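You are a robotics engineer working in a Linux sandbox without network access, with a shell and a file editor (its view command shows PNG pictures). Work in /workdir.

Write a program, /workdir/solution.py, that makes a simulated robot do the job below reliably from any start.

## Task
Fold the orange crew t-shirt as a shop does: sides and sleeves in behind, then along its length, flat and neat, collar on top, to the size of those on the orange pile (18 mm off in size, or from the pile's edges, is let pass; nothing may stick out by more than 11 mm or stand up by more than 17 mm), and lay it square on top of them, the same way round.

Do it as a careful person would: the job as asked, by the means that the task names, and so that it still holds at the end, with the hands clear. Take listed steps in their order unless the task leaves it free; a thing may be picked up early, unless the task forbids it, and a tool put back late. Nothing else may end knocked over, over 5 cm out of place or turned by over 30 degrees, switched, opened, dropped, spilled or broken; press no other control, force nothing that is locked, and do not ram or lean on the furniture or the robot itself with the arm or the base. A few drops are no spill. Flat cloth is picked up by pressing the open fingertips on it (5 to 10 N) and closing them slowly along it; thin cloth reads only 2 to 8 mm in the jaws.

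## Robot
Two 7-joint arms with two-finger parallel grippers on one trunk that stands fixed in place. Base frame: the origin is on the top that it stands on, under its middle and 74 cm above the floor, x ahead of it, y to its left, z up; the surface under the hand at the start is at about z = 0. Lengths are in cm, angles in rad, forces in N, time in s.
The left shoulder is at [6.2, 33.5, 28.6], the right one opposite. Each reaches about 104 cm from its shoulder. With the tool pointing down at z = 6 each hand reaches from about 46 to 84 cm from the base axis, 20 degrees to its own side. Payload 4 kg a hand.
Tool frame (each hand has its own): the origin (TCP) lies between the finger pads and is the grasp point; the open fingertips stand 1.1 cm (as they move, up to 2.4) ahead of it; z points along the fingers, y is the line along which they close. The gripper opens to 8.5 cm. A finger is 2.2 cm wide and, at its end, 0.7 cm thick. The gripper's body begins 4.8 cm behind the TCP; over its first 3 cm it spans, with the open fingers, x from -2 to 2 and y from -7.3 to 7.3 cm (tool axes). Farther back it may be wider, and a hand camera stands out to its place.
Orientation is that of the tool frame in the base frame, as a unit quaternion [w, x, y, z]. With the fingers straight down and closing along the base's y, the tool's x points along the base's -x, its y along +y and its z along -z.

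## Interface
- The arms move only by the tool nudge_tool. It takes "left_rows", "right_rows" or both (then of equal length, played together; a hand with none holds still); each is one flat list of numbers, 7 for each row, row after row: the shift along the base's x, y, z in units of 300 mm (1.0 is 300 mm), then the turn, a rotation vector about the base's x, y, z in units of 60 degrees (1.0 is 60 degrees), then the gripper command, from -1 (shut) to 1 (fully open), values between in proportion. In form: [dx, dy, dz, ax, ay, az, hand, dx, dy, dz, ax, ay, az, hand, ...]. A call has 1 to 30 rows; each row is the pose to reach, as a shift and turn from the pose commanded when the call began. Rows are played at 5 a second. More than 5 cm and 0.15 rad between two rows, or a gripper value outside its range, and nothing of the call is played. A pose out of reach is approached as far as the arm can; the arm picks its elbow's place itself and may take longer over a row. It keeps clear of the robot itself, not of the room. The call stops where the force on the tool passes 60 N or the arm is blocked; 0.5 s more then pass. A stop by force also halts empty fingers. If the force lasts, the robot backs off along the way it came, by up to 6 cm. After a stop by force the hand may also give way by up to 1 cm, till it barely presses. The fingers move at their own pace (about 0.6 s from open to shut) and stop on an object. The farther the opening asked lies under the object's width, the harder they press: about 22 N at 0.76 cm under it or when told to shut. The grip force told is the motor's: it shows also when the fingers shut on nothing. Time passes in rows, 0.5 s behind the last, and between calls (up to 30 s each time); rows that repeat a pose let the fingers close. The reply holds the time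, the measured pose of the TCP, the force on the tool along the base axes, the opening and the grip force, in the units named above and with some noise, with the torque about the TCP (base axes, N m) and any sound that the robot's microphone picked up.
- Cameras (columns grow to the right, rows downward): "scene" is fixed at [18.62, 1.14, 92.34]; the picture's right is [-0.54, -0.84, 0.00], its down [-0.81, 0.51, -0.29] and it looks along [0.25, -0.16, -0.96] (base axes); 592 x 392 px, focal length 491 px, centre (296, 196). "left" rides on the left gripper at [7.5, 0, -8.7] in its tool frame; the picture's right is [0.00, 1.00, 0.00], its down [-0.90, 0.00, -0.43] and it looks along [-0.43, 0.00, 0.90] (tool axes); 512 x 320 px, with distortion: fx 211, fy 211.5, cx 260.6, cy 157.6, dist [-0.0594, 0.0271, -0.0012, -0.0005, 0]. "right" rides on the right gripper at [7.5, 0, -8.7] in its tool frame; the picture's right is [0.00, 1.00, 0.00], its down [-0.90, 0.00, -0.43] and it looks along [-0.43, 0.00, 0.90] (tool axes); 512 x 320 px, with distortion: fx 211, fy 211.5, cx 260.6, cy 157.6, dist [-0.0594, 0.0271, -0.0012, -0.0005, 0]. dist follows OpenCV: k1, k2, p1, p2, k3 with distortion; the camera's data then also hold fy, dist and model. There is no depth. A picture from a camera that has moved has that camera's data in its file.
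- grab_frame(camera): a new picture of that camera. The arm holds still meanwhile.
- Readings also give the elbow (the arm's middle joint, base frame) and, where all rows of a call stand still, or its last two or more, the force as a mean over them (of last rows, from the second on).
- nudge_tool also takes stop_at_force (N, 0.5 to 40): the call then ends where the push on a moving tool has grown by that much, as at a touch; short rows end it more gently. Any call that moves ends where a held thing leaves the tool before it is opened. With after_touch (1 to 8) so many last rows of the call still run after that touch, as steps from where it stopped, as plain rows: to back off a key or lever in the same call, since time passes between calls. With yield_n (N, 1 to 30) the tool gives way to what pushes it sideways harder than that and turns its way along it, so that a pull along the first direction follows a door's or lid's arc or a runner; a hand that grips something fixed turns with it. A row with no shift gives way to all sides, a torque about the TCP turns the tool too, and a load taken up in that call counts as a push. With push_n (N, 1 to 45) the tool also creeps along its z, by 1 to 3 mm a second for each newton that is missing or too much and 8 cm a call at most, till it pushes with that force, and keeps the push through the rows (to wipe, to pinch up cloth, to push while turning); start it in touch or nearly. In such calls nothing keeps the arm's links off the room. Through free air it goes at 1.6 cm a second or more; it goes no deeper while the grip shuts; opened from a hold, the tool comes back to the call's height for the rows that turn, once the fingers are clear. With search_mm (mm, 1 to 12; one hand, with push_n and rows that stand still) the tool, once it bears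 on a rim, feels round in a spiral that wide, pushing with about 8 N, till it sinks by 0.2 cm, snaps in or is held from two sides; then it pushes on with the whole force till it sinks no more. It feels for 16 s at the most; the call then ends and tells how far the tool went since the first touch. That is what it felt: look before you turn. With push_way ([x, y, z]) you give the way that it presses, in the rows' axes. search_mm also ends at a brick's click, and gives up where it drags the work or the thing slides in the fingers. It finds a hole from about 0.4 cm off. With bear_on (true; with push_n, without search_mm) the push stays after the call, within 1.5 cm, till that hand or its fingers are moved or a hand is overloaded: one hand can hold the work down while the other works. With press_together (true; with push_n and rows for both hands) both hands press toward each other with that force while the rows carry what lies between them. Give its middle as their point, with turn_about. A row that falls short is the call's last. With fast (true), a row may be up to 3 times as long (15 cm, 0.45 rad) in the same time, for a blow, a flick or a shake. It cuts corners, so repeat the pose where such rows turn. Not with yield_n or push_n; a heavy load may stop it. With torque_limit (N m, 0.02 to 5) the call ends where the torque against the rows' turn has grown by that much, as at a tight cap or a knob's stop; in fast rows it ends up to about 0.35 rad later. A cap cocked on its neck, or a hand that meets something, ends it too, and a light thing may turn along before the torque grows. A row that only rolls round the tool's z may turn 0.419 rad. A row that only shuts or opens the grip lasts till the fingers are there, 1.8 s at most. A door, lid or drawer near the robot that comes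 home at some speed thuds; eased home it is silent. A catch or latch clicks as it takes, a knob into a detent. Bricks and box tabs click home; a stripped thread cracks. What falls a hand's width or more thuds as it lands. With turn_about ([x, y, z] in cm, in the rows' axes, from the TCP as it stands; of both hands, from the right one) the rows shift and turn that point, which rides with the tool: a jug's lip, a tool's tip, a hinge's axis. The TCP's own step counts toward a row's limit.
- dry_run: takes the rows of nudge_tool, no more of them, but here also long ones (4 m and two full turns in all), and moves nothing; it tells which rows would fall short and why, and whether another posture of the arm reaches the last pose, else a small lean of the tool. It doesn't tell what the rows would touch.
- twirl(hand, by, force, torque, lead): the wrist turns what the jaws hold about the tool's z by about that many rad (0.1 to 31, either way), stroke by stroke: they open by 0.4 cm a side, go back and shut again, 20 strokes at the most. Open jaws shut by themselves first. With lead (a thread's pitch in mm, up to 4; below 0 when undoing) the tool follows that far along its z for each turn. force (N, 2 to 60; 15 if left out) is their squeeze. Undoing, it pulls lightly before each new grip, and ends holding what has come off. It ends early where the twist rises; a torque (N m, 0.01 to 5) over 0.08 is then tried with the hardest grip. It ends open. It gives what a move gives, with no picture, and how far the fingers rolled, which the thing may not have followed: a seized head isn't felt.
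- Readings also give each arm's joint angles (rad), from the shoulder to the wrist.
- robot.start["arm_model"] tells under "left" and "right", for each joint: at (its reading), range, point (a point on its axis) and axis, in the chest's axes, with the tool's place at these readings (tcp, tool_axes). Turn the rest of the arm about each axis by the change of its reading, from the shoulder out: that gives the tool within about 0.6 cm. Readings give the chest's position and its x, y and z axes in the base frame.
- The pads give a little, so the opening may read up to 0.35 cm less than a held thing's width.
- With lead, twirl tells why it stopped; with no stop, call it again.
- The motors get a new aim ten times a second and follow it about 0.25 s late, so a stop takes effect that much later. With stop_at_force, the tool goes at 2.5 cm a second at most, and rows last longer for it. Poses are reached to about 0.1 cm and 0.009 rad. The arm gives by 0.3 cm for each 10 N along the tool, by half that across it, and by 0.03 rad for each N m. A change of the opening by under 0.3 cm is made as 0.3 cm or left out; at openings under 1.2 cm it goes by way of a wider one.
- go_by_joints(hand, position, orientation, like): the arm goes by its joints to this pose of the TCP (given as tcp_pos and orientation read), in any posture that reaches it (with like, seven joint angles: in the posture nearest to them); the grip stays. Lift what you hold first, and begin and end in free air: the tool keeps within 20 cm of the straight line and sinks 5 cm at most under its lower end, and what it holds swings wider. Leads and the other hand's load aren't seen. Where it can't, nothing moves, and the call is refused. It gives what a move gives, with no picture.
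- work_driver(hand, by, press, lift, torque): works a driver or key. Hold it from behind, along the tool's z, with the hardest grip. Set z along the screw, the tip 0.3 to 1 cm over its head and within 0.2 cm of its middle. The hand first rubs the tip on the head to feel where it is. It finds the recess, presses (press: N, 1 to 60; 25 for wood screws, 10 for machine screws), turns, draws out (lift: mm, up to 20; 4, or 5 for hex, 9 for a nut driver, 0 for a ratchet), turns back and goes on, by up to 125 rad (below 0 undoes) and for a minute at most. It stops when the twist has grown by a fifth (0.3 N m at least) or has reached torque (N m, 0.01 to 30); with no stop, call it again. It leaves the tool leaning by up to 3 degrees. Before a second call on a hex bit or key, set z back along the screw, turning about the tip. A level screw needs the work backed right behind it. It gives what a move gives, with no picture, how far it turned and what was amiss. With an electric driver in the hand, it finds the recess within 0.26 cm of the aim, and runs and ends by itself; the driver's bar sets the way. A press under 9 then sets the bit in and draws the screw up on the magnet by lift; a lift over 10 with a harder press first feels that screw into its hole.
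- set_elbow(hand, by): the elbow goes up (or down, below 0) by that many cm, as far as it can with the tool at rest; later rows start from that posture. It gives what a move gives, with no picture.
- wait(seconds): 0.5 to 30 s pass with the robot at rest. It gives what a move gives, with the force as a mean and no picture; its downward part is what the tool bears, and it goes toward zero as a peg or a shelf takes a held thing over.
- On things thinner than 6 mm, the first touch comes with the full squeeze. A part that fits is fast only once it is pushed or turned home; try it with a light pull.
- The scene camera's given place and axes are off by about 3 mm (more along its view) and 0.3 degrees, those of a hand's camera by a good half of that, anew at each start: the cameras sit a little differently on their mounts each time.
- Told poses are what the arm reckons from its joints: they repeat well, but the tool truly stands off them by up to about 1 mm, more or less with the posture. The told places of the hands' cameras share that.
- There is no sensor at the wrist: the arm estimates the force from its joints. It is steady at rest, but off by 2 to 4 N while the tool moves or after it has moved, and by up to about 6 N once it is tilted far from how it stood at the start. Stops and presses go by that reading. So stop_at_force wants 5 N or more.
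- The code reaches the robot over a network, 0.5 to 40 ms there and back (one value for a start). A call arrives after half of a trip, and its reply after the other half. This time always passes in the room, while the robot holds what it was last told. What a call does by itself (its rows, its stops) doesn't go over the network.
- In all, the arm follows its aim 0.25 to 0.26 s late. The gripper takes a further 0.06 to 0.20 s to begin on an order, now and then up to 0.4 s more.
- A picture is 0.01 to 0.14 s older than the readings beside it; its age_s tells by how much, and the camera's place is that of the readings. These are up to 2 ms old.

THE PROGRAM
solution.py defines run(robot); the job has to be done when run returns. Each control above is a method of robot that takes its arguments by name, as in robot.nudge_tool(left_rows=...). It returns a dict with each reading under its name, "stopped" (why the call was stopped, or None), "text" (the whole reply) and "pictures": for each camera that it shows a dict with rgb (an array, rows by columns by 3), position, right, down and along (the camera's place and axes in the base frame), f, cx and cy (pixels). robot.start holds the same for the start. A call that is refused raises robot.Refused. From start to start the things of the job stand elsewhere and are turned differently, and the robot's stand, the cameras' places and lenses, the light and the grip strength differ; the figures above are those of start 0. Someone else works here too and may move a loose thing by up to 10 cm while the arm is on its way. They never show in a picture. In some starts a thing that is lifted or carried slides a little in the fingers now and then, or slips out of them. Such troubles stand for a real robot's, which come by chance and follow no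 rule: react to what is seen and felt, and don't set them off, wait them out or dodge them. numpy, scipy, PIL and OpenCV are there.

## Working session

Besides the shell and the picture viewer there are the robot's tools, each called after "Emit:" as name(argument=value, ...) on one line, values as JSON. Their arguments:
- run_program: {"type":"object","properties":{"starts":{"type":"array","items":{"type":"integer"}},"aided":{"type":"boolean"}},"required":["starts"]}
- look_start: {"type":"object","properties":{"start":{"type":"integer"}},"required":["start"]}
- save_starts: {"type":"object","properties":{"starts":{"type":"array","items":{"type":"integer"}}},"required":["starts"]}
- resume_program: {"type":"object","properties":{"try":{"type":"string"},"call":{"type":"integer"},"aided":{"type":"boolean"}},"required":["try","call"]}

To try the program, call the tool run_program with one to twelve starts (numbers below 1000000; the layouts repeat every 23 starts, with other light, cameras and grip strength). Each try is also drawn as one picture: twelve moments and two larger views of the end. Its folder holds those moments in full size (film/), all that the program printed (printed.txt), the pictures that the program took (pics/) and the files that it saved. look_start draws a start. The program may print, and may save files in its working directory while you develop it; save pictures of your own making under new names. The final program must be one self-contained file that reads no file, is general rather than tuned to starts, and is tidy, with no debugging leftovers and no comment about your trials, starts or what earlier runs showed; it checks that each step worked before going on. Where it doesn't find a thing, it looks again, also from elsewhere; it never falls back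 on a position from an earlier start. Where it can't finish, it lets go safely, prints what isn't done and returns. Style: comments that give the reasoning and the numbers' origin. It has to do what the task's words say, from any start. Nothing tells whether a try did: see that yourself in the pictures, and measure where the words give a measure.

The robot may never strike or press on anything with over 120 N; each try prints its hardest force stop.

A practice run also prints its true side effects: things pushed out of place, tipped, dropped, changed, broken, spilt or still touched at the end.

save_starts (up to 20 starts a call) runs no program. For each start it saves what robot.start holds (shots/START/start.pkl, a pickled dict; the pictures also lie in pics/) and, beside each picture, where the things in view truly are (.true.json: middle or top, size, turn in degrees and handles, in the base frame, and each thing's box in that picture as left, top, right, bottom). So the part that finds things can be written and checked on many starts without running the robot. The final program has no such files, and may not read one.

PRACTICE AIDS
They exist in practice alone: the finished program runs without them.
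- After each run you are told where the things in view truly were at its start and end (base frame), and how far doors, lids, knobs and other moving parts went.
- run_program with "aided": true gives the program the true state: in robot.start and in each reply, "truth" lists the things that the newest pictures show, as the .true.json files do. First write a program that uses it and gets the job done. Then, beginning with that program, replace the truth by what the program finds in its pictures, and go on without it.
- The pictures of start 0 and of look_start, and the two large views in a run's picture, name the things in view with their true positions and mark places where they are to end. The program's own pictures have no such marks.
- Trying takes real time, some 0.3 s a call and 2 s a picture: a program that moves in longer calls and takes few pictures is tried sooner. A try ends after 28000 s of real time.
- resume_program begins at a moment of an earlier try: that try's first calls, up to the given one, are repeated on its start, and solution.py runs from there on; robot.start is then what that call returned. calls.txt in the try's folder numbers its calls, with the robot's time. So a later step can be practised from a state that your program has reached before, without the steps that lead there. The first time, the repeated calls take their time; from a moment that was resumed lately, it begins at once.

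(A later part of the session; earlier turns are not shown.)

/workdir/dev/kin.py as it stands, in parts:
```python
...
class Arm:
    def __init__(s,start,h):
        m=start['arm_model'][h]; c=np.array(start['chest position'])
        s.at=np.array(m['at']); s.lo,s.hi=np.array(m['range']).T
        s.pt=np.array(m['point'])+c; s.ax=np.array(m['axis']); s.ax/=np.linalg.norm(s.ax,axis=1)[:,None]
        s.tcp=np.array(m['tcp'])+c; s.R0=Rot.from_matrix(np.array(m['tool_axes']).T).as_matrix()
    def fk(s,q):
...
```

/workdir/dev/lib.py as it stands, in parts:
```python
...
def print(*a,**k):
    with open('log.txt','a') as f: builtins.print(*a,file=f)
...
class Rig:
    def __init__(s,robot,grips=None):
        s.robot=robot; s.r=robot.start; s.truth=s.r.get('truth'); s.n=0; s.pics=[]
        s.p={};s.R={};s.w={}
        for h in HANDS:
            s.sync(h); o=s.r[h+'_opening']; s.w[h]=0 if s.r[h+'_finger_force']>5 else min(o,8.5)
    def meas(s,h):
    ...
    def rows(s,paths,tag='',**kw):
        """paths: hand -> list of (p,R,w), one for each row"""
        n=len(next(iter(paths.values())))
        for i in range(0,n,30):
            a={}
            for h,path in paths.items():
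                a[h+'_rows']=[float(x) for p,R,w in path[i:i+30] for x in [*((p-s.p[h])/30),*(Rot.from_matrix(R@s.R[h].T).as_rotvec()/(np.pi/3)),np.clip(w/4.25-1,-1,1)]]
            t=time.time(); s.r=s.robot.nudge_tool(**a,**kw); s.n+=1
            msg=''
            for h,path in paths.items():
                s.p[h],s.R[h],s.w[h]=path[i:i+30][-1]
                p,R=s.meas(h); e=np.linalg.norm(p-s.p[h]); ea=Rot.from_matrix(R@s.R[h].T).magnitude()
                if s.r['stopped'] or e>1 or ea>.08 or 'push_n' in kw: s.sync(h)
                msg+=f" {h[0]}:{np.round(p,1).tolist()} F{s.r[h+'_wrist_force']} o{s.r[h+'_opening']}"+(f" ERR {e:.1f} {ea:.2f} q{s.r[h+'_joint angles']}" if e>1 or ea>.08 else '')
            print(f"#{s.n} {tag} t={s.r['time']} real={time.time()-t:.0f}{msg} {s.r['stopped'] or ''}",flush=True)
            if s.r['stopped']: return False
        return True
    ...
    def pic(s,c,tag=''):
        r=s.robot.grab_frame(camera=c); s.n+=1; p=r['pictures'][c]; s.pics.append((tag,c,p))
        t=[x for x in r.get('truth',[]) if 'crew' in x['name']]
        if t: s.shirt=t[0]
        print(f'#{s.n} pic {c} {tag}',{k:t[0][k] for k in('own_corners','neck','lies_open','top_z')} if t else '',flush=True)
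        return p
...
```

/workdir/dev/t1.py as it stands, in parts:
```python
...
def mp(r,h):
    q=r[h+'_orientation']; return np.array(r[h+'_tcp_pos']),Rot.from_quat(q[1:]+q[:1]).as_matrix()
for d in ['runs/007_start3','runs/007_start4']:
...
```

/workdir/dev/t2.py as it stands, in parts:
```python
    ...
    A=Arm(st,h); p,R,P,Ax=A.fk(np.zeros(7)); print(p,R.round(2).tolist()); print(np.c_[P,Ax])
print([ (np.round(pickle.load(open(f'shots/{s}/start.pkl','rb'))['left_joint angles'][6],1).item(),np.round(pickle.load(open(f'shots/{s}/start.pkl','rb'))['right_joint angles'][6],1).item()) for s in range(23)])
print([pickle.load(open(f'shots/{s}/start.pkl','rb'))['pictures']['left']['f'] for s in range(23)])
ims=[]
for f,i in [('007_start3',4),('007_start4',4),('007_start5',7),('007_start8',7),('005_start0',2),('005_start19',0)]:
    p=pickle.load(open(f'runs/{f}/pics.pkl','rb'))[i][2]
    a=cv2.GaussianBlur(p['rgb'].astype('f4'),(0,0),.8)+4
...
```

View /workdir/dev/v.png

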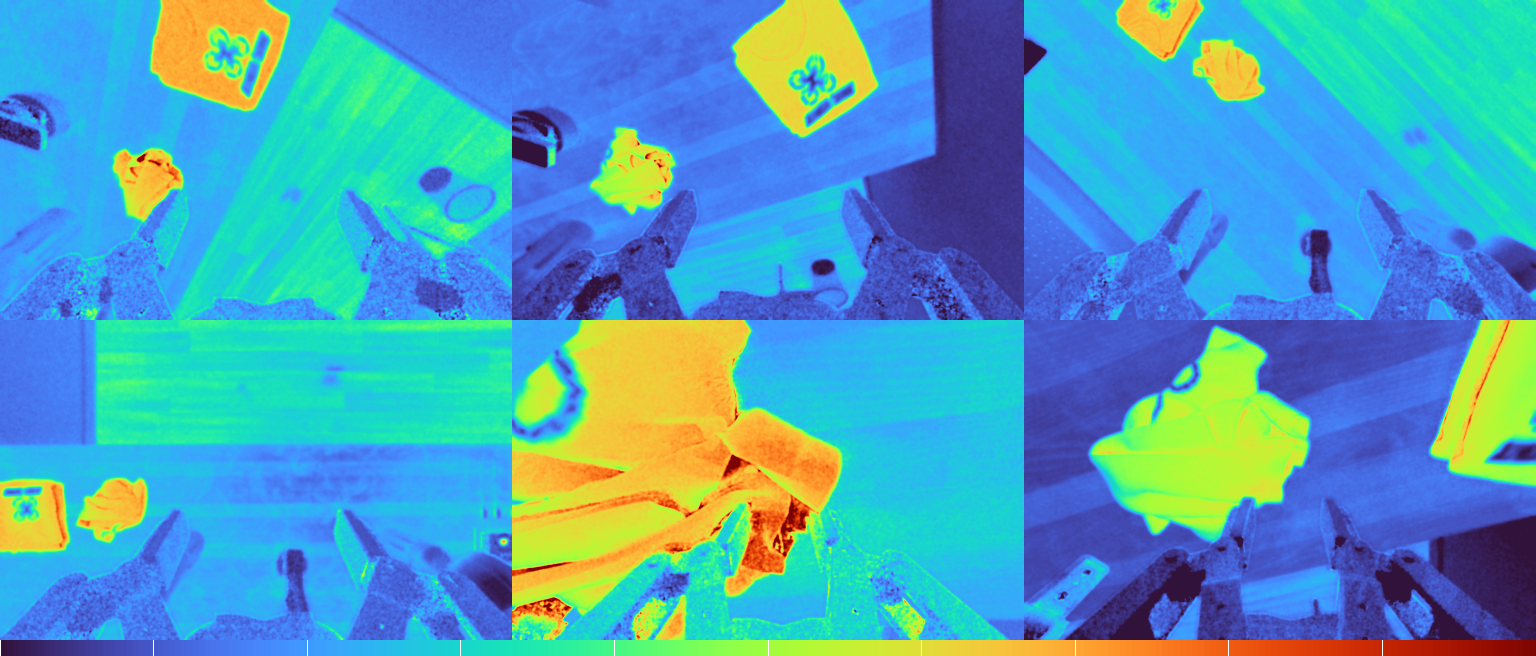

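```bash
cd /workdir; mkdir -p src; cat > src/a_base.py <<'E'
import itertools

import cv2
import numpy as np
from scipy import ndimage, optimize
from scipy.spatial.transform import Rotation

HANDS = ("left", "right")
OTHER = {"left": "right", "right": "left"}
UP = np.array([0.0, 0.0, 1.0])
OPEN = 8.5                      # the gripper's full opening


class Trouble(Exception):
    """A step did not work; the shirt is looked at anew."""


# ------------------------------------------------------------------ geometry

def unit(v):
    v = np.asarray(v, float)
    return v / np.maximum(np.linalg.norm(v, axis=-1, keepdims=True), 1e-9)


def norm(v):
    return np.linalg.norm(v, axis=-1)


def at(xy, z=0.0):
    """The point over xy at the height z."""
    return np.array([xy[0], xy[1], z], float)


def heading(degrees):
    return np.array([np.cos(np.radians(degrees)), np.sin(np.radians(degrees))])


def bearing(v):
    return np.degrees(np.arctan2(v[1], v[0]))


def left_of(v):
    return np.array([-v[1], v[0]], float)


def wrap(degrees):
    return (degrees + 180.0) % 360.0 - 180.0


def spin(axis, degrees):
    return Rotation.from_rotvec(unit(axis) * np.radians(degrees)).as_matrix()


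def turns(axis, angles):
    """Rotation matrices about one unit axis, for an array of angles in rad."""
    k = np.cross(np.eye(3), axis)
    a = np.asarray(angles, float)[..., None, None]
    return np.eye(3) + np.sin(a) * k + (1 - np.cos(a)) * (k @ k)


def turn_between(r0, r1):
    return Rotation.from_matrix(r1 @ np.swapaxes(r0, -1, -2)).as_rotvec()


def tool_down(closing, lean=(0.0, 0.0)):
    """The tool pointing down and closing along a level direction, then leaned:
    the fingers point toward `lean`, by as many degrees as that vector is long."""
    y = at(unit(closing))
    r = np.column_stack([np.cross(y, -UP), y, -UP])
    return spin(np.cross(at(lean), UP), norm(lean)) @ r if norm(lean) > 1e-6 else r


def fingertip(opening):
    """How far the fingertips stand ahead of the TCP. They swing on 5.7 cm links;
    the arc is fitted to the given 1.1 cm (open) and 2.4 cm (shut)."""
    return 1.1 + 5.715 * (np.sqrt(1 - (opening / 11.43 - 0.103) ** 2) - 0.767)


# ---------------------------------------------------------------- kinematics

UPPER_ARM, FOREARM, WRIST_TO_TCP = 42.1, 31.45, 30.95      # from the arm model
CAMERA_PLACE = np.array([7.5, 0.0, -8.7])                   # in the tool frame
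CAMERA_PITCH = 25.6             # degrees by which it looks in toward the fingers

# The hand as spheres in the tool frame (x, y, z, radius): fingers, knuckles,
# body, flange, hand camera, and the housing that stands out behind that.
HAND_SPHERES = np.array([
    [0, 1.6, 0.5, 1.6], [0, -1.6, 0.5, 1.6], [0, 3.8, -5.5, 3.0], [0, -3.8, -5.5, 3.0],
    [0, 0, -10.5, 4.3], [0, 0, -17, 4.5], [0, 0, -24, 4.5],
    [7.7, 0, -10, 2.8], [5.5, 2.3, -16.5, 3.0], [5.5, -2.3, -16.5, 3.0]])
ARM_RADII = np.array([5.2] * 4 + [5.2] * 4 + [5.8] + [4.6] * 3 + [5.2])
RADII = np.r_[ARM_RADII, HAND_SPHERES[:, 3]]
N_COLUMN = 4                    # the first spheres are the fixed column


class Arm:
    """One arm's kinematics, for many postures at once (rows of seven angles)."""

    def __init__(self, start, hand):
        model = start["arm_model"][hand]
        chest = np.array(start["chest position"])
        self.reading = np.array(model["at"])
        self.low, self.high = np.array(model["range"]).T
        self.points = np.array(model["point"]) + chest
        self.axes = unit(model["axis"])
        self.tcp = np.array(model["tcp"]) + chest
        self.tool = Rotation.from_matrix(np.array(model["tool_axes"]).T).as_matrix()
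        _, self.upright, points, axes = (v[0] for v in self.forward(np.zeros((1, 7))))
        self.shoulder = at(points[0], points[1, 2])
        # Upright, the joints' axes alternate between +-z and +-y.
        self.signs = np.sign(axes[:, 1] + axes[:, 2])

    def forward(self, q):
        """TCP, tool axes, and each joint's point and axis."""
        r, shift = np.tile(np.eye(3), (len(q), 1, 1)), np.zeros((len(q), 3))
        points, axes = [], []
        for i in range(7):
            points.append(r @ self.points[i] + shift)
            axes.append(r @ self.axes[i])
            r = r @ turns(self.axes[i], q[:, i] - self.reading[i])
            shift = points[i] - r @ self.points[i]
        return r @ self.tcp + shift, r @ self.tool, np.stack(points, 1), np.stack(axes, 1)

    def follow(self, q, p, r, steps=2):
        """Least joint motion to a nearby pose: this is how the arm plays rows."""
        for _ in range(steps):
            tcp, tool, points, axes = self.forward(q)
            error = np.concatenate([(p - tcp) / 100, 0.3 * turn_between(tool, r)], 1)
            jac = np.concatenate([np.cross(axes, tcp[:, None] - points) / 100, 0.3 * axes], 2)
            damped = np.swapaxes(jac, 1, 2) @ jac + 1e-4 * np.eye(6)
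            q = q + (jac @ np.linalg.solve(damped, error[..., None]))[..., 0]
            q = np.clip(q, self.low, self.high)
        return q

    def postures(self, p, r, swivel):
        """Elbow-up postures for poses, the elbow swung by `swivel` rad about the
        line from the shoulder to the wrist."""
        def zyz(m):
            return (np.arctan2(m[:, 1, 2], m[:, 0, 2]), np.arccos(np.clip(m[:, 2, 2], -1, 1)),
                    np.arctan2(m[:, 2, 1], -m[:, 2, 0]))

        y = np.array([0.0, 1.0, 0.0])
        line = p - WRIST_TO_TCP * r[:, :, 2] - self.shoulder
        d = np.clip(norm(line), 15.0, UPPER_ARM + FOREARM - 0.1)
        elbow = np.arccos((d ** 2 - UPPER_ARM ** 2 - FOREARM ** 2) / (2 * UPPER_ARM * FOREARM))
        raised = np.arctan2(FOREARM * np.sin(elbow), UPPER_ARM + FOREARM * np.cos(elbow))
        pitch = np.arccos(unit(line)[:, 2]) - raised
        upper = (Rotation.from_rotvec(unit(line) * swivel[:, None]).as_matrix()
                 @ turns(UP, np.arctan2(line[:, 1], line[:, 0])) @ turns(y, pitch))
        a, b, c = zyz(upper)
        back = np.abs(c) > np.pi / 2            # the same posture with less twist
        first = np.c_[a + np.pi * back, np.where(back, -b, b), c + np.pi * back]
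        wrist = zyz(np.swapaxes(upper @ turns(y, elbow), 1, 2) @ r @ self.upright.T)
        q = np.c_[first, elbow, np.column_stack(wrist)] * self.signs
        return self.follow((q + np.pi) % (2 * np.pi) - np.pi, p, r, 3)

    def spheres(self, q):
        """Centres of the spheres (see RADII) that stand for the arm and hand."""
        tcp, tool, points, _ = self.forward(q)
        shoulder, elbow, wrist = points[:, 1], points[:, 3], points[:, 5]
        arm = [self.shoulder * [1, 1, f] + 0 * tcp for f in (0.1, 0.4, 0.7, 1.0)]
        arm += [shoulder + (elbow - shoulder) * f for f in (0.2, 0.4, 0.6, 0.8, 1.0)]
        arm += [elbow + (wrist - elbow) * f for f in (0.25, 0.5, 0.75, 1.0)]
        hand = tcp[:, None] + HAND_SPHERES[:, :3] @ np.swapaxes(tool, 1, 2)
        return np.concatenate([np.stack(arm, 1), hand], 1)

    def outward(self, xy):
        return unit(np.asarray(xy)[:2] - self.shoulder[:2])

    def easy_lean(self, p):
        """The least lean of the tool (a vector as in tool_down) with which the arm
        is at ease at p: elbow neither stretched nor shut nor behind the shoulder,
        wrist not bent to its stop."""
        lean = np.radians(np.arange(-40.0, 91.0))
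        x = norm(p[:2] - self.shoulder[:2]) - WRIST_TO_TCP * np.sin(lean)
        z = p[2] - self.shoulder[2] + WRIST_TO_TCP * np.cos(lean)
        d = np.hypot(x, z)
        elbow = np.arccos(np.clip((d ** 2 - UPPER_ARM ** 2 - FOREARM ** 2)
                                  / (2 * UPPER_ARM * FOREARM), -1, 1))
        pitch = np.arctan2(x, z) - np.arctan2(FOREARM * np.sin(elbow),
                                              UPPER_ARM + FOREARM * np.cos(elbow))
        wrist = np.pi - lean - pitch - elbow
        cost = (np.abs(lean) + np.maximum(d - 69, 0) + np.maximum(28 - d, 0)
                + 20 * np.maximum(wrist - 1.8, 0) + 5 * np.maximum(-pitch, 0))
        return self.outward(p) * np.degrees(lean[np.argmin(cost)])
E
cat > src/b_rig.py <<'E'


# -------------------------------------------------------------------- motion

ROW_SHIFT, ROW_TURN = 4.8, 0.14     # just under a row's limits (5 cm, 0.15 rad)
SWIVELS = np.array([0.0, 0.3, -0.3, 0.6, -0.6, 0.9, -0.9])


def short(value, wanted):
    """By how much a value falls short of the one wanted."""
    return np.maximum(wanted - value, 0.0)


class Rig:
    """The two arms: checks moves on the model, then plays them."""

    def __init__(self, robot):
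        self.robot = robot
        self.reply = robot.start
        self.arms = {h: Arm(robot.start, h) for h in HANDS}
        self.walls = []             # (normal, offset): the room is where normal . xy < offset
        self.aim = {h: self.pose(h) for h in HANDS}
        self.grip = {h: OPEN for h in HANDS}

    # Readings

    def pose(self, hand):
        w, x, y, z = self.reply[hand + "_orientation"]
        return np.array(self.reply[hand + "_tcp_pos"]), Rotation.from_quat([x, y, z, w]).as_matrix()

    def joints(self, hand):
        return np.array([self.reply[hand + "_joint angles"]])

    def spheres(self, hand):
        return self.arms[hand].spheres(self.joints(hand))

    def force(self, hand):
        return np.array(self.reply[hand + "_wrist_force"])

    def opening(self, hand):
        return self.reply[hand + "_opening"]

    # Checking moves. Costs under 1 are comfort; from 1 on a move is not made.

    def strain(self, hand, q, spheres):
        """Cost of postures: joints near their stops, links near the room or the
        camera mast's foot, the hand near its own column."""
        arm = self.arms[hand]
        margin = np.minimum(q - arm.low, arm.high - q)
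        cost = (short(margin, 0.2) / 0.15).max(1) ** 2
        moving, radii = spheres[:, N_COLUMN:], RADII[N_COLUMN:]
        for normal, offset in self.walls:
            gap = offset - moving[..., :2] @ normal - radii
            cost += (short(gap.min(1), 8.0) / 5.0) ** 2
        # The mast's foot stands on the base axis: 6 cm in radius, 15 cm high.
        gap = norm(moving - np.clip(moving, [-20, 0, 0], [0, 0, 12])) - radii - 6.0
        cost += (short(gap.min(1), 4.0) / 3.0) ** 2
        hand_part = spheres[:, len(ARM_RADII):]
        gap = (norm(hand_part[:, :, None] - spheres[:, None, :N_COLUMN + 2])
               - HAND_SPHERES[:, 3, None] - RADII[:N_COLUMN + 2])
        cost += (short(gap.min((1, 2)), 5.0) / 3.0) ** 2
        return cost

    @staticmethod
    def crowding(a, b):
        """Cost of the two arms' nearness; they are to stay 2 cm apart."""
        gap = norm(a[:, :, None] - b[:, None]) - RADII[:, None] - RADII
        return (short(gap.min((1, 2)), 7.0) / 5.0) ** 2

    def rehearse(self, plans, starts=None):
        """Play plans on the model. A plan gives each of its hands a list of poses.
        Returns each plan's cost and the postures to begin in (`starts`, if given)."""
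        hands = list(plans[0])
        n, keys = len(plans), len(plans[0][hands[0]])
        swivels = SWIVELS if starts is None else SWIVELS[:1]
        m = len(swivels)
        cost, first, tracks = {}, {}, {}
        for h in hands:
            arm = self.arms[h]
            p = np.repeat([[pose[0] for pose in plan[h]] for plan in plans], m, 0)
            r = np.repeat([[pose[1] for pose in plan[h]] for plan in plans], m, 0)
            if starts is None:
                q = arm.postures(p[:, 0], r[:, 0], np.tile(swivels, n))
            else:
                q = np.repeat(starts[h], n, 0)
            first[h], tracks[h], worst = q.reshape(n, m, 7), [], np.zeros(n * m)
            for k in range(keys):
                j = max(k - 1, 0)
                shift, turn = p[:, k] - p[:, j], turn_between(r[:, j], r[:, k])
                # Steps of 15 cm or 0.5 rad are short enough for the linear model.
                parts = int(max(norm(shift).max() / 15, norm(turn).max() / 0.5)) + 1
                for f in np.arange(1, parts + 1) / parts:
                    goal = p[:, j] + shift * f
                    q = arm.follow(q, goal, Rotation.from_rotvec(turn * f).as_matrix() @ r[:, j], 3)
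                    spheres = arm.spheres(q)
                    missed = short(0.3, norm(arm.forward(q)[0] - goal)) * 3
                    worst = np.maximum(worst, self.strain(h, q, spheres) + missed)
                tracks[h].append(spheres)
            cost[h] = worst.reshape(n, m) + 0.1 * swivels ** 2
        # Of each hand the three best elbow places are tried against the other's.
        best = {h: np.argsort(cost[h], 1)[:, :3] for h in hands}
        rows = np.arange(n)
        total, begin = np.full(n, np.inf), {h: np.zeros((n, 7)) for h in hands}
        for picks in itertools.product(range(min(m, 3)), repeat=len(hands)):
            pick = {h: best[h][:, i] for h, i in zip(hands, picks)}
            c = sum(cost[h][rows, pick[h]] for h in hands)
            if len(hands) == 2:
                c = c + np.max([self.crowding(*(tracks[h][k][rows * m + pick[h]] for h in hands))
                                for k in range(keys)], 0)
            better = c < total
            total[better] = c[better]
            for h in hands:
                begin[h][better] = first[h][rows, pick[h]][better]
        return total, begin

    def choose(self, plans, prices=None):
        """The best of some plans (which may use different hands), with their own
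        prices added: its index, the postures to begin in, and its cost."""
        prices = np.zeros(len(plans)) if prices is None else np.asarray(prices, float)
        found = (np.inf, None, None)
        order = np.argsort(prices, kind="stable")
        for batch in np.array_split(order, len(order) // 48 + 1):
            if len(batch) == 0 or prices[batch[0]] >= found[0]:
                break
            for hands in {tuple(plans[i]) for i in batch}:
                index = np.array([i for i in batch if tuple(plans[i]) == hands])
                cost, begin = self.rehearse([plans[i] for i in index])
                total = np.where(cost < 1.0, cost + prices[index], np.inf)
                k = int(np.argmin(total))
                if total[k] < found[0]:
                    found = (total[k], index[k], {h: begin[h][k] for h in hands})
        if found[1] is None:
            raise Trouble("no posture reaches")
        return found[1], found[2], found[0]

    # Playing moves

    def play(self, *legs, **options):
        """Straight legs, one after the other. A leg maps a hand to (place, axes,
        opening), where None or nothing keeps a value; "step" shortens its rows and
        "rows" is their least number. Returns why the arms stopped early, or None."""
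        hands = [h for h in HANDS if any(h in leg for leg in legs)]
        now = {h: (*self.aim[h], self.grip[h]) for h in hands}
        path = []
        for leg in legs:
            new = {h: tuple(old if value is None else value for value, old
                            in zip((*leg.get(h, ()), None, None, None), now[h])) for h in hands}
            turn = {h: turn_between(now[h][1], new[h][1]) for h in hands}
            size = 3 if options.get("fast") else 1
            n = max(max(norm(new[h][0] - now[h][0]) / leg.get("step", ROW_SHIFT * size),
                        norm(turn[h]) / (ROW_TURN * size)) for h in hands)
            n = max(int(np.ceil(n)), leg.get("rows", 1))
            for f in np.arange(1, n + 1) / n:
                path.append({h: (now[h][0] + (new[h][0] - now[h][0]) * f,
                                 Rotation.from_rotvec(turn[h] * f).as_matrix() @ now[h][1],
                                 now[h][2] + (new[h][2] - now[h][2]) * f) for h in hands})
            now = new
        for i in range(0, len(path), 30):
            part = path[i:i + 30]
            rows = {h + "_rows": [float(v) for p, r, w in (row[h] for row in part) for v in (
                *((p - self.aim[h][0]) / 30), *(turn_between(self.aim[h][1], r) / (np.pi / 3)),
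                np.clip(2 * w / OPEN - 1, -1, 1))] for h in hands}
            self.reply = self.robot.nudge_tool(**rows, **options)
            stopped = self.reply["stopped"]
            for h in hands:
                p, r, self.grip[h] = part[-1][h]
                self.aim[h] = (p, r)
                if norm(self.pose(h)[0] - p) > 2.0 or norm(turn_between(self.pose(h)[1], r)) > 0.12:
                    stopped = stopped or "the pose was not reached"
            if stopped:
                self.aim = {h: self.pose(h) for h in HANDS}
                return stopped
        return None

    def move(self, *legs, **options):
        stopped = self.play(*legs, **options)
        if stopped:
            raise Trouble(stopped)

    def swing(self, hand, q):
        """Take an empty hand to a posture by its joints."""
        p, r = (v[0] for v in self.arms[hand].forward(q[None])[:2])
        x, y, z, w = Rotation.from_matrix(r).as_quat()
        try:
            self.reply = self.robot.go_by_joints(
                hand=hand, position=p.tolist(), orientation=[w, x, y, z], like=q.tolist())
        except self.robot.Refused as why:
            raise Trouble(str(why))
        self.aim[hand] = (p, r)
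        if self.reply["stopped"] or norm(self.pose(hand)[0] - p) > 1.5:
            self.aim[hand] = self.pose(hand)
            raise Trouble(self.reply["stopped"] or "the posture was not reached")

    def way_cost(self, hand, q0, q1, other):
        """Cost of the joints' straight way past the other arm's spheres."""
        q = q0 + (q1 - q0) * np.linspace(0, 1, 13)[1:, None]
        spheres = self.arms[hand].spheres(q)
        low = short((spheres[:, N_COLUMN:, 2] - RADII[N_COLUMN:]).min(1), 6.0) / 2
        return (self.strain(hand, q, spheres) + self.crowding(spheres, other) + low).max()

    def rests(self, hand):
        """Postures in which a hand is out of the way, on its own side."""
        arm = self.arms[hand]
        side = np.sign(arm.shoulder[1])
        poses = []
        for azimuth, height in itertools.product((0, 20, -15, 45, 70), (35, 50)):
            out = heading(side * azimuth)
            p = at(arm.shoulder[:2] + 42 * out, height)
            poses.append((p, tool_down(-left_of(out), arm.easy_lean(p))))
        p, r = (np.array(v) for v in zip(*poses))
        return arm.postures(p, r, np.zeros(len(p)))

    def take_up(self, postures):
        """Bring the empty hands into postures, one after the other and if need be
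        by way of a rest, so that neither meets the other."""
        now = {h: self.joints(h)[0] for h in HANDS}
        routes = [[(h, postures[h]) for h in order] for order in itertools.permutations(postures)]
        routes += [[(h, q)] + route for route in list(routes) for h in HANDS for q in self.rests(h)]

        def cost(route):
            q, total = dict(now), 0.05 * len(route)
            for h, goal in route:
                total += self.way_cost(h, q[h], goal, self.arms[OTHER[h]].spheres(q[OTHER[h]][None]))
                q[h] = goal
            return total

        direct = min(routes[:len(postures)], key=cost)
        for h, goal in direct if cost(direct) < 0.6 else min(routes, key=cost):
            if np.abs(goal - self.joints(h)[0]).max() > 0.01:
                self.swing(h, goal)

    def make_room(self, hand, q, poses):
        """A posture for the other hand that is clear of this one's coming poses."""
        arm, track = self.arms[hand], [q[None]]
        for (p0, r0), (p1, r1) in zip(poses, poses[1:]):
            for f in (0.25, 0.5, 0.75, 1.0):
                r = Rotation.from_rotvec(turn_between(r0, r1) * f).as_matrix() @ r0
                track.append(arm.follow(track[-1], (p0 + (p1 - p0) * f)[None], r[None], 3))
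        swept = arm.spheres(np.concatenate(track))
        other = OTHER[hand]
        options = np.concatenate([self.joints(other), self.rests(other)])
        spheres = self.arms[other].spheres(options)
        cost = [self.crowding(swept, s[None]).max() for s in spheres]
        cost = cost + self.strain(other, options, spheres) + 0.002 * np.arange(len(options))
        return options[np.argmin(cost)]

    def begin(self, plan, postures):
        """Take up a plan's first poses; a hand without a part makes room."""
        postures = dict(postures)
        if len(plan) == 1:
            (hand, poses), = plan.items()
            postures[OTHER[hand]] = self.make_room(hand, postures[hand], poses)
        self.take_up(postures)

    def picture(self, camera):
        pic = dict(self.robot.grab_frame(camera=camera)["pictures"][camera])
        return Picture(pic, camera, {h: self.spheres(h)[0] for h in HANDS})
E
cat > src/c_see.py <<'E'


# -------------------------------------------------------------------- seeing

CELL = 0.25                         # cm for each cell of a top view

# Where a hand's own open fingers show in its camera (pixels), with a margin.
OWN_FINGERS = np.array([(0, 262), (45, 243), (118, 228), (160, 182), (196, 182), (198, 228),
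                        (180, 290), (342, 290), (324, 228), (326, 182), (362, 182), (404, 228),
                        (477, 243), (512, 256), (512, 320), (0, 320)])


class Picture:
    """A camera's picture, with the parts that show the robot masked out."""

    def __init__(self, data, camera, spheres):
        self.data, self.camera, self.rgb = data, camera, data["rgb"]
        self.eye = np.array(data["position"], float)
        # The log of red over green does not change with shade. The cloth's is
        # about 0.45 over the table's, the floor's about 0.17.
        smooth = cv2.GaussianBlur(self.rgb.astype(np.float32), (0, 0), 0.7) + 4
        self.redness = np.log(smooth[..., 0] / smooth[..., 1])
        self.light = np.log(smooth.sum(2))
        hidden = np.zeros(self.redness.shape, np.uint8)
        if camera in HANDS:
            cv2.fillPoly(hidden, [OWN_FINGERS], 1)
        ball = unit([v for v in itertools.product((-1, 0, 1), repeat=3) if any(v)])
        for hand, centres in spheres.items():
            count = len(ARM_RADII) if hand == camera else len(RADII)
            for i in range(count):
                pair = [i, max(i - 1, 0)] if i < len(ARM_RADII) else [i]
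                u, v = self.project(np.concatenate([centres[k] + ball * (RADII[k] + 1.2) for k in pair]))
                points = np.c_[u, v][u > -9000]
                if len(points) > 2:
                    cv2.fillConvexPoly(hidden, cv2.convexHull(points.astype(np.int32)), 1)
        self.clear = 1 - hidden

    def project(self, points):
        """Pixel columns and rows of points; far outside for those not in front."""
        c = self.data
        d = np.asarray(points, float) - self.eye
        depth = d @ np.array(c["along"])
        x, y = (d @ np.array(c[axis]) / np.maximum(depth, 1e-3) for axis in ("right", "down"))
        r2 = x * x + y * y
        bad = (depth < 1.0) | (r2 > 4.0)
        k1, k2, p1, p2, k3 = c.get("dist", [0.0] * 5)
        r2 = np.minimum(r2, 4.0)
        k = 1 + r2 * (k1 + r2 * (k2 + r2 * k3))
        u = c["f"] * (x * k + 2 * p1 * x * y + p2 * (r2 + 2 * x * x)) + c["cx"]
        v = c.get("fy", c["f"]) * (y * k + p1 * (r2 + 2 * y * y) + 2 * p2 * x * y) + c["cy"]
        return np.where(bad, -1e4, u).astype(np.float32), np.where(bad, -1e4, v).astype(np.float32)

    def sample(self, points, *layers):
        """Whether a 2-D array of points is seen, and the layers' values there."""
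        u, v = self.project(points)
        rows, columns = self.clear.shape
        seen = (u > 1) & (u < columns - 2) & (v > 1) & (v < rows - 2)
        seen &= cv2.remap(self.clear, u, v, cv2.INTER_NEAREST) > 0
        return (seen, *(cv2.remap(layer, u, v, cv2.INTER_LINEAR) for layer in layers))


class Grid:
    """Cells on a level plane: rows go along x, columns along y."""

    def __init__(self, low, high, cell=CELL):
        self.low, self.cell = np.array(low, float), cell
        self.xy = np.stack(np.meshgrid(*(np.arange(a, b, cell) for a, b in zip(low, high)),
                                       indexing="ij"), -1)
        self.shape = self.xy.shape[:2]

    def points(self, z):
        return np.concatenate([self.xy, np.full((*self.shape, 1), z)], -1)

    def read(self, layer, xy, order=1):
        index = (np.asarray(xy) - self.low) / self.cell
        return ndimage.map_coordinates(layer, np.moveaxis(index.reshape(-1, 2), -1, 0), np.float32,
                                       order=order, mode="nearest").reshape(index.shape[:-1])

    def depth(self, mask):
        """Signed distance to a mask's rim in cm, positive inside."""
        inside, outside = (cv2.distanceTransform(m.astype(np.uint8), cv2.DIST_L2, 5) for m in (mask, ~mask))
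        return np.clip(np.where(mask, inside - 0.5, 0.5 - outside) * self.cell, -200, 200)

    def outline(self, mask):
        contours = cv2.findContours(mask.astype(np.uint8), cv2.RETR_EXTERNAL, cv2.CHAIN_APPROX_NONE)[0]
        return max(contours, key=cv2.contourArea)[:, 0, ::-1] * self.cell + self.low


def view_poses(arm, target, height, long_way=None):
    """Tool poses, with prices, from which the hand's camera has the target in the
    middle of the picture's clear upper part (15 degrees over its axis), from as
    nearly straight above as may be and with `long_way` across the picture."""
    out = arm.outward(target)
    ups = [heading(bearing(out) + a) for a in (0, 30, -30, 60, -60)]
    if long_way is not None:
        ups = [heading(bearing(long_way) + a) for a in (90, -90, 70, -70, 110, -110)]
    poses, prices = [], []
    for up, back, aside in itertools.product(ups, (0, 8, -8, 16, -16, 26, 38), (0, 10, -10, 20, -20)):
        eye = at(target[:2] - out * back + left_of(out) * aside, height)
        sight = unit(at(target) - eye)
        right = unit(np.cross(sight, at(up)))
        z = spin(right, CAMERA_PITCH - 15) @ sight
        r = np.column_stack([np.cross(right, z), right, z])
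        poses.append((eye - r @ CAMERA_PLACE, r))
        skew = 0 if long_way is None else abs(up @ unit(long_way))
        prices.append((back ** 2 + aside ** 2) / 800 + 0.5 * skew)
    return poses, prices
E
cat > dev/dbg.py <<'E'
# development helpers, appended to the program's parts
import os, time, pickle, traceback
def log(*a):
    with open('log.txt','a') as f: print(*a,file=f)
def start_no():
    import re
    return int(re.findall(r'start(\d+)',os.getcwd())[-1])
class Spy:
    def __init__(s,robot):
        s.robot=robot; s.start=robot.start; s.Refused=robot.Refused; s.n=0; s.pics=[]; s.tag=''; s.truth={}; s.last=robot.start; s.t0=time.time()
        s.note(robot.start)
    def note(s,r):
        for t in r.get('truth',[]) or []:
            if 'crew' in t['name']: s.truth['shirt']=t
            elif 'folded' in t['name'] and t['centre'][2]>2: s.truth['pile']=t
    def __getattr__(s,name):
        f=getattr(s.robot,name)
        def call(**k):
            t=time.time(); s.n+=1
            try: r=f(**k)
            except Exception as e:
                log(f'#{s.n} {name} REFUSED {e}'); raise
            s.note(r)
            if name=='grab_frame':
                s.pics.append((f'#{s.n} {s.tag}',k['camera'],dict(r['pictures'][k['camera']],joints={h:s.last[h+'_joint angles'] for h in HANDS},truth=dict(s.truth))))
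                t=s.truth.get('shirt',{})
                log(f'#{s.n} pic[{len(s.pics)-1}] {k["camera"]} {s.tag}',*[t.get(x) for x in('own_corners','neck','lies_open','top_z')])
            elif 'time' in r:
                s.last=r
                hs=[h for h in HANDS if h+'_rows' in k or k.get('hand')==h] or HANDS
                log(f'#{s.n} {name[:5]} {s.tag} t={r["time"]} real={time.time()-t:.0f}',*[f"{h[0]}:{np.round(r[h+'_tcp_pos'],1).tolist()} F{r[h+'_wrist_force']} o{r[h+'_opening']}" for h in hs],(r['stopped'] or '')[:110])
            return r
        return call
    def save(s):
        pickle.dump(s.pics,open('pics.pkl','wb')); log('END real',round(time.time()-s.t0),'sim',s.last['time'])
_shown=[0]
def show(grid,rgb,name,marks=(),lines=(),box=None):
    im=np.ascontiguousarray(rgb[::-1,::-1].astype('u1')); k=2 if grid.cell>=.2 and im.shape[0]<400 else 1
    im=cv2.resize(im,None,fx=k,fy=k,interpolation=cv2.INTER_CUBIC)
    def px(p):
        i=(np.asarray(p)[:2]-grid.low)/grid.cell
        return int((grid.shape[1]-.5-i[1])*k),int((grid.shape[0]-.5-i[0])*k)
    for j,l in enumerate(lines): cv2.polylines(im,[np.array([px(p) for p in l])],True,[(0,255,0),(0,255,255),(255,0,255)][j%3],1)
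    for j,p in enumerate(marks):
        cv2.circle(im,px(p),3,(0,0,255),-1); cv2.putText(im,str(j),px(p),0,.45,(255,255,255),1)
    _shown[0]+=1
    cv2.imwrite(f'top_{_shown[0]:02d}_{name}.png',im[:,:,::-1])
E
cat > dev/exp1.py <<'E'
def look(g,target,height=58,long_way=None,name='',marks=()):
    pics=[]
    for h in HANDS:
        poses,prices=view_poses(g.arms[h],np.array(target,float),height,long_way)
        plans=[{h:[p]} for p in poses]
        try: i,q,c=g.choose(plans,prices)
        except Trouble: continue
        g.begin(plans[i],q)
        if g.grip[h]<OPEN: g.move({h:(None,None,OPEN)})
        pics.append(g.picture(h))
    grid=Grid(np.array(target)-42,np.array(target)+42); P=grid.points(.4)
    red=np.full(grid.shape,9.); rgb=np.zeros((*grid.shape,3)); wsum=np.zeros(grid.shape)+1e-9
    for p in pics:
        seen,r,c=p.sample(P,p.redness,p.rgb)
        r=r-np.percentile(r[seen&(grid.xy[...,0]<50)&(grid.xy[...,0]>5)],30)
        red=np.where(seen,np.minimum(red,r),red); w=seen*(unit(p.eye-P)[...,2]/norm(p.eye-P)*50)**8; rgb+=c*w[...,None]; wsum+=w
    mask=(red>.27)&(red<5)
    t=g.robot.truth['pile']; d=grid.xy-t['centre'][:2]; u=heading(t['yaw'])
    mask&=~((abs(d@u)<14)&(abs(d@left_of(u))<15.5))
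    lab,n=ndimage.label(mask); mask=ndimage.binary_fill_holes(lab==1+np.argmax(np.bincount(lab.ravel())[1:]))
    t=g.robot.truth['shirt']
    show(grid,rgb/wsum[...,None],name,t['own_corners']+[t['neck']],[grid.outline(mask)])
    return grid,mask
def pinch_poses(edge,out,flip,w=5.,bite=3.):
    # inner finger lands `bite` inside the edge
    r=tool_down(out*flip); c=edge+out*(w/2-bite)
    return [(at(c,11),r),(at(c,fingertip(w)),r)]
def pinch(g,tg,w=5.,bite=3.,dz=0.,follow=1.):
    g.move({h:(None,None,w) for h in tg},{h:(at(e+o*(w/2-bite),fingertip(w)+1.2),) for h,(e,o) in tg.items()},{**{h:(at(e+o*(w/2-bite),fingertip(w)+dz),) for h,(e,o) in tg.items()},'rows':2})
    z={h:g.pose(h)[0][2]-fingertip(w) for h in tg}
    g.move({**{h:(at(e+o*(w/2-bite-follow*(w/2-.2)),fingertip(0)+z[h]-.25),None,0.) for h,(e,o) in tg.items()},'rows':5})
def carry(g,h,p,r0,p0):
    a=g.arms[h]; yaw=bearing(a.outward(p))-bearing(a.outward(p0))
    return p,tool_down((spin(UP,yaw)@r0[:,1])[:2],a.easy_lean(p))
def lay1(g,edge,out,A,B,shake=True):
    plans=[]
    for h in HANDS:
        for flip in(1,-1):
            pp=pinch_poses(edge,out,flip); p0,r0=pp[1]
            plans.append({h:pp+[carry(g,h,p,r0,p0) for p in(at(edge,25),at(A,60),at((A+B)/2,31),at(B,4))]})
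    i,q,c=g.choose(plans); g.begin(plans[i],q); (h,pp),=plans[i].items()
    g.robot.tag='pinch'; pinch(g,{h:(edge,out)})
    g.robot.tag='lift'; g.move({h:pp[2]},{h:pp[3]})
    if shake:
        p=pp[3][0]; g.move({h:(p+[0,0,8],)},{h:(p-[0,0,5],)},{h:(p+[0,0,8],)},{h:(p-[0,0,5],)},{h:(p,)},{'rows':2},fast=True)
    g.robot.tag='lay'; g.move({h:pp[4]},{h:pp[5]},{h:(None,None,5.)},{h:(pp[5][0]+[0,0,12],None,OPEN)})
def ends(grid,mask):
    o=grid.outline(mask); d=norm(o[:,None]-o[None]); i,j=np.unravel_index(d.argmax(),d.shape)
    res=[]
    for e in(o[i],o[j]):
        pts=grid.xy[mask]; res.append((e,unit(e-pts[norm(pts-e)<5].mean(0))))
    return sorted(res,key=lambda t:-t[0][1])
def lay2(g,tg,mid0,mid1,hang,span,along=np.array([0,1.])):
    plans=[]
    for fl in itertools.product((1,-1),repeat=2):
        pl={}
        for h,f,sg in zip(HANDS,fl,(1,-1)):
            pp=pinch_poses(*tg[h],f); r0=pp[0][1]
            yaw=bearing(along*sg)-bearing(tg[h][0]-tg[OTHER[h]][0])
            cl=(spin(UP,yaw)@r0[:,1])[:2]
            for p in(at(mid0+along*sg*(span/2-6),hang),at(mid1+along*sg*span/2,3.5)): pp.append((p,tool_down(cl,g.arms[h].easy_lean(p))))
            pl[h]=pp
        plans.append(pl)
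    i,q,c=g.choose(plans); pl=plans[i]; g.begin(pl,q)
    g.robot.tag='pinch2'; pinch(g,tg)
    g.robot.tag='lift2'; g.move({h:(g.aim[h][0]+[0,0,8],) for h in HANDS},{h:pl[h][2] for h in HANDS})
    g.robot.tag='stretch'
    for k in range(14):
        g.move({h:(g.aim[h][0]+at(along*sg*.8),) for h,sg in zip(HANDS,(1,-1))})
        T=(g.force('right')-g.force('left'))[:2]@along/2; log('T',T,norm(g.aim['left'][0]-g.aim['right'][0]))
        if T>3.: break
    span=norm(g.aim['left'][0]-g.aim['right'][0])-1
    g.picture('scene')
    g.robot.tag='lay2'
    g.move({h:(at(mid1+along*sg*span/2,3.5),pl[h][3][1]) for h,sg in zip(HANDS,(1,-1))},{h:(None,None,5.) for h in HANDS},{h:(at(mid1+along*sg*span/2,16),None,OPEN) for h,sg in zip(HANDS,(1,-1))})
def body(g):
    v=start_no()//23
    grid,mask=look(g,[40,-2],50,name='heap')
    o=grid.outline(mask); c=grid.xy[mask].mean(0)
    d=heading(30*v); e=o[np.argmax(o@d)]; pts=grid.xy[mask]; out=unit(e-pts[norm(pts-e)<5].mean(0))
    A,B=np.array([36,10.]),np.array([36,-42.])
    lay1(g,e,out,A,B)
    grid,mask=look(g,[36,-18],58,[0,1],'strip1')
    lay1(g,*ends(grid,mask)[0],A,B)
    grid,mask=look(g,[36,-18],58,[0,1],'strip2')
    E=ends(grid,mask)
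    lay2(g,dict(zip(HANDS,E)),np.array([24,-18.]),np.array([52,-18.]),36,norm(E[0][0]-E[1][0])) if v%2 else lay2(g,dict(zip(HANDS,E)),np.array([52,-18.]),np.array([22,-15.]),36,norm(E[0][0]-E[1][0]))
    grid,mask=look(g,[36,-18],58,[0,1],'diag')
E
cat > dev/mk.sh <<'E'
#!/bin/bash
# mk.sh exp1.py [more] : build a development solution.py
cd /workdir
cat src/[a-y]_*.py dev/dbg.py > solution.py
for f in "$@"; do cat dev/$f >> solution.py; done
cat >> solution.py <<'X'

def run(robot):
    spy=Spy(robot)
    try: body(Rig(spy))
    except Exception: log(traceback.format_exc())
    finally: spy.save()
X
python3 -c "import ast;ast.parse(open('solution.py').read())"
E
chmod +x dev/mk.sh; dev/mk.sh exp1.py; cat > dev/t3.py <<'E'
import pickle,time
exec(open('solution.py').read())
class R: start=pickle.load(open('shots/0/start.pkl','rb'))
g=Rig(R)
for h in HANDS:
    a=g.arms[h]; p=np.array([[40,0,5.],[30,20*np.sign(a.shoulder[1]),60]]); r=np.array([tool_down([0,-1],a.easy_lean(x)) for x in p])
    q=a.postures(p,r,np.array([0,.5])); print(q.round(2),norm(a.forward(q)[0]-p),norm(turn_between(a.forward(q)[1],r)))
    t=time.time(); poses,pr=view_poses(a,np.array([36,-18.]),58,[0,1]); i,q,c=g.choose([{h:[p]} for p in poses],pr); print(poses[i][0].round(),poses[i][1].round(2).tolist(),q,c,time.time()-t)
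E
python3 dev/t3.py
```

```text
[[ 0.77  0.71 -0.    1.74  0.    0.68 -0.77]
 [-0.38 -0.29 -0.4   1.16 -0.31  1.85 -0.18]] [4.90716892e-09 2.41397048e-07] [2.94489547e-10 8.78514965e-09]
[ 27. -12.  48.] [[0.97, 0.0, 0.25], [0.03, -0.99, -0.11], [0.25, 0.12, -0.96]] {'left': array([ 1.26449443e+00,  3.32407410e-01,  4.80469238e-04,  9.42238314e-01,
        2.07762049e-01,  1.67452760e+00, -1.23771820e+00])} 0.08 0.03050971031188965
[[ 0.77  0.71 -0.    1.75  0.    0.68 -0.77]
 [ 1.36 -0.31  0.4   1.18  0.31  1.85 -0.81]] [5.58175412e-09 5.71834864e-08] [3.35793231e-10 2.04081391e-09]
[ 30. -18.  48.] [[0.98, 0.0, 0.18], [0.0, -1.0, 0.0], [0.18, 0.0, -0.98]] {'right': array([ 0.67802744, -0.15427985,  0.00328289,  1.45617567,  0.1166191 ,
        1.69360586, -0.65209993])} 0.0 0.029674530029296875
```

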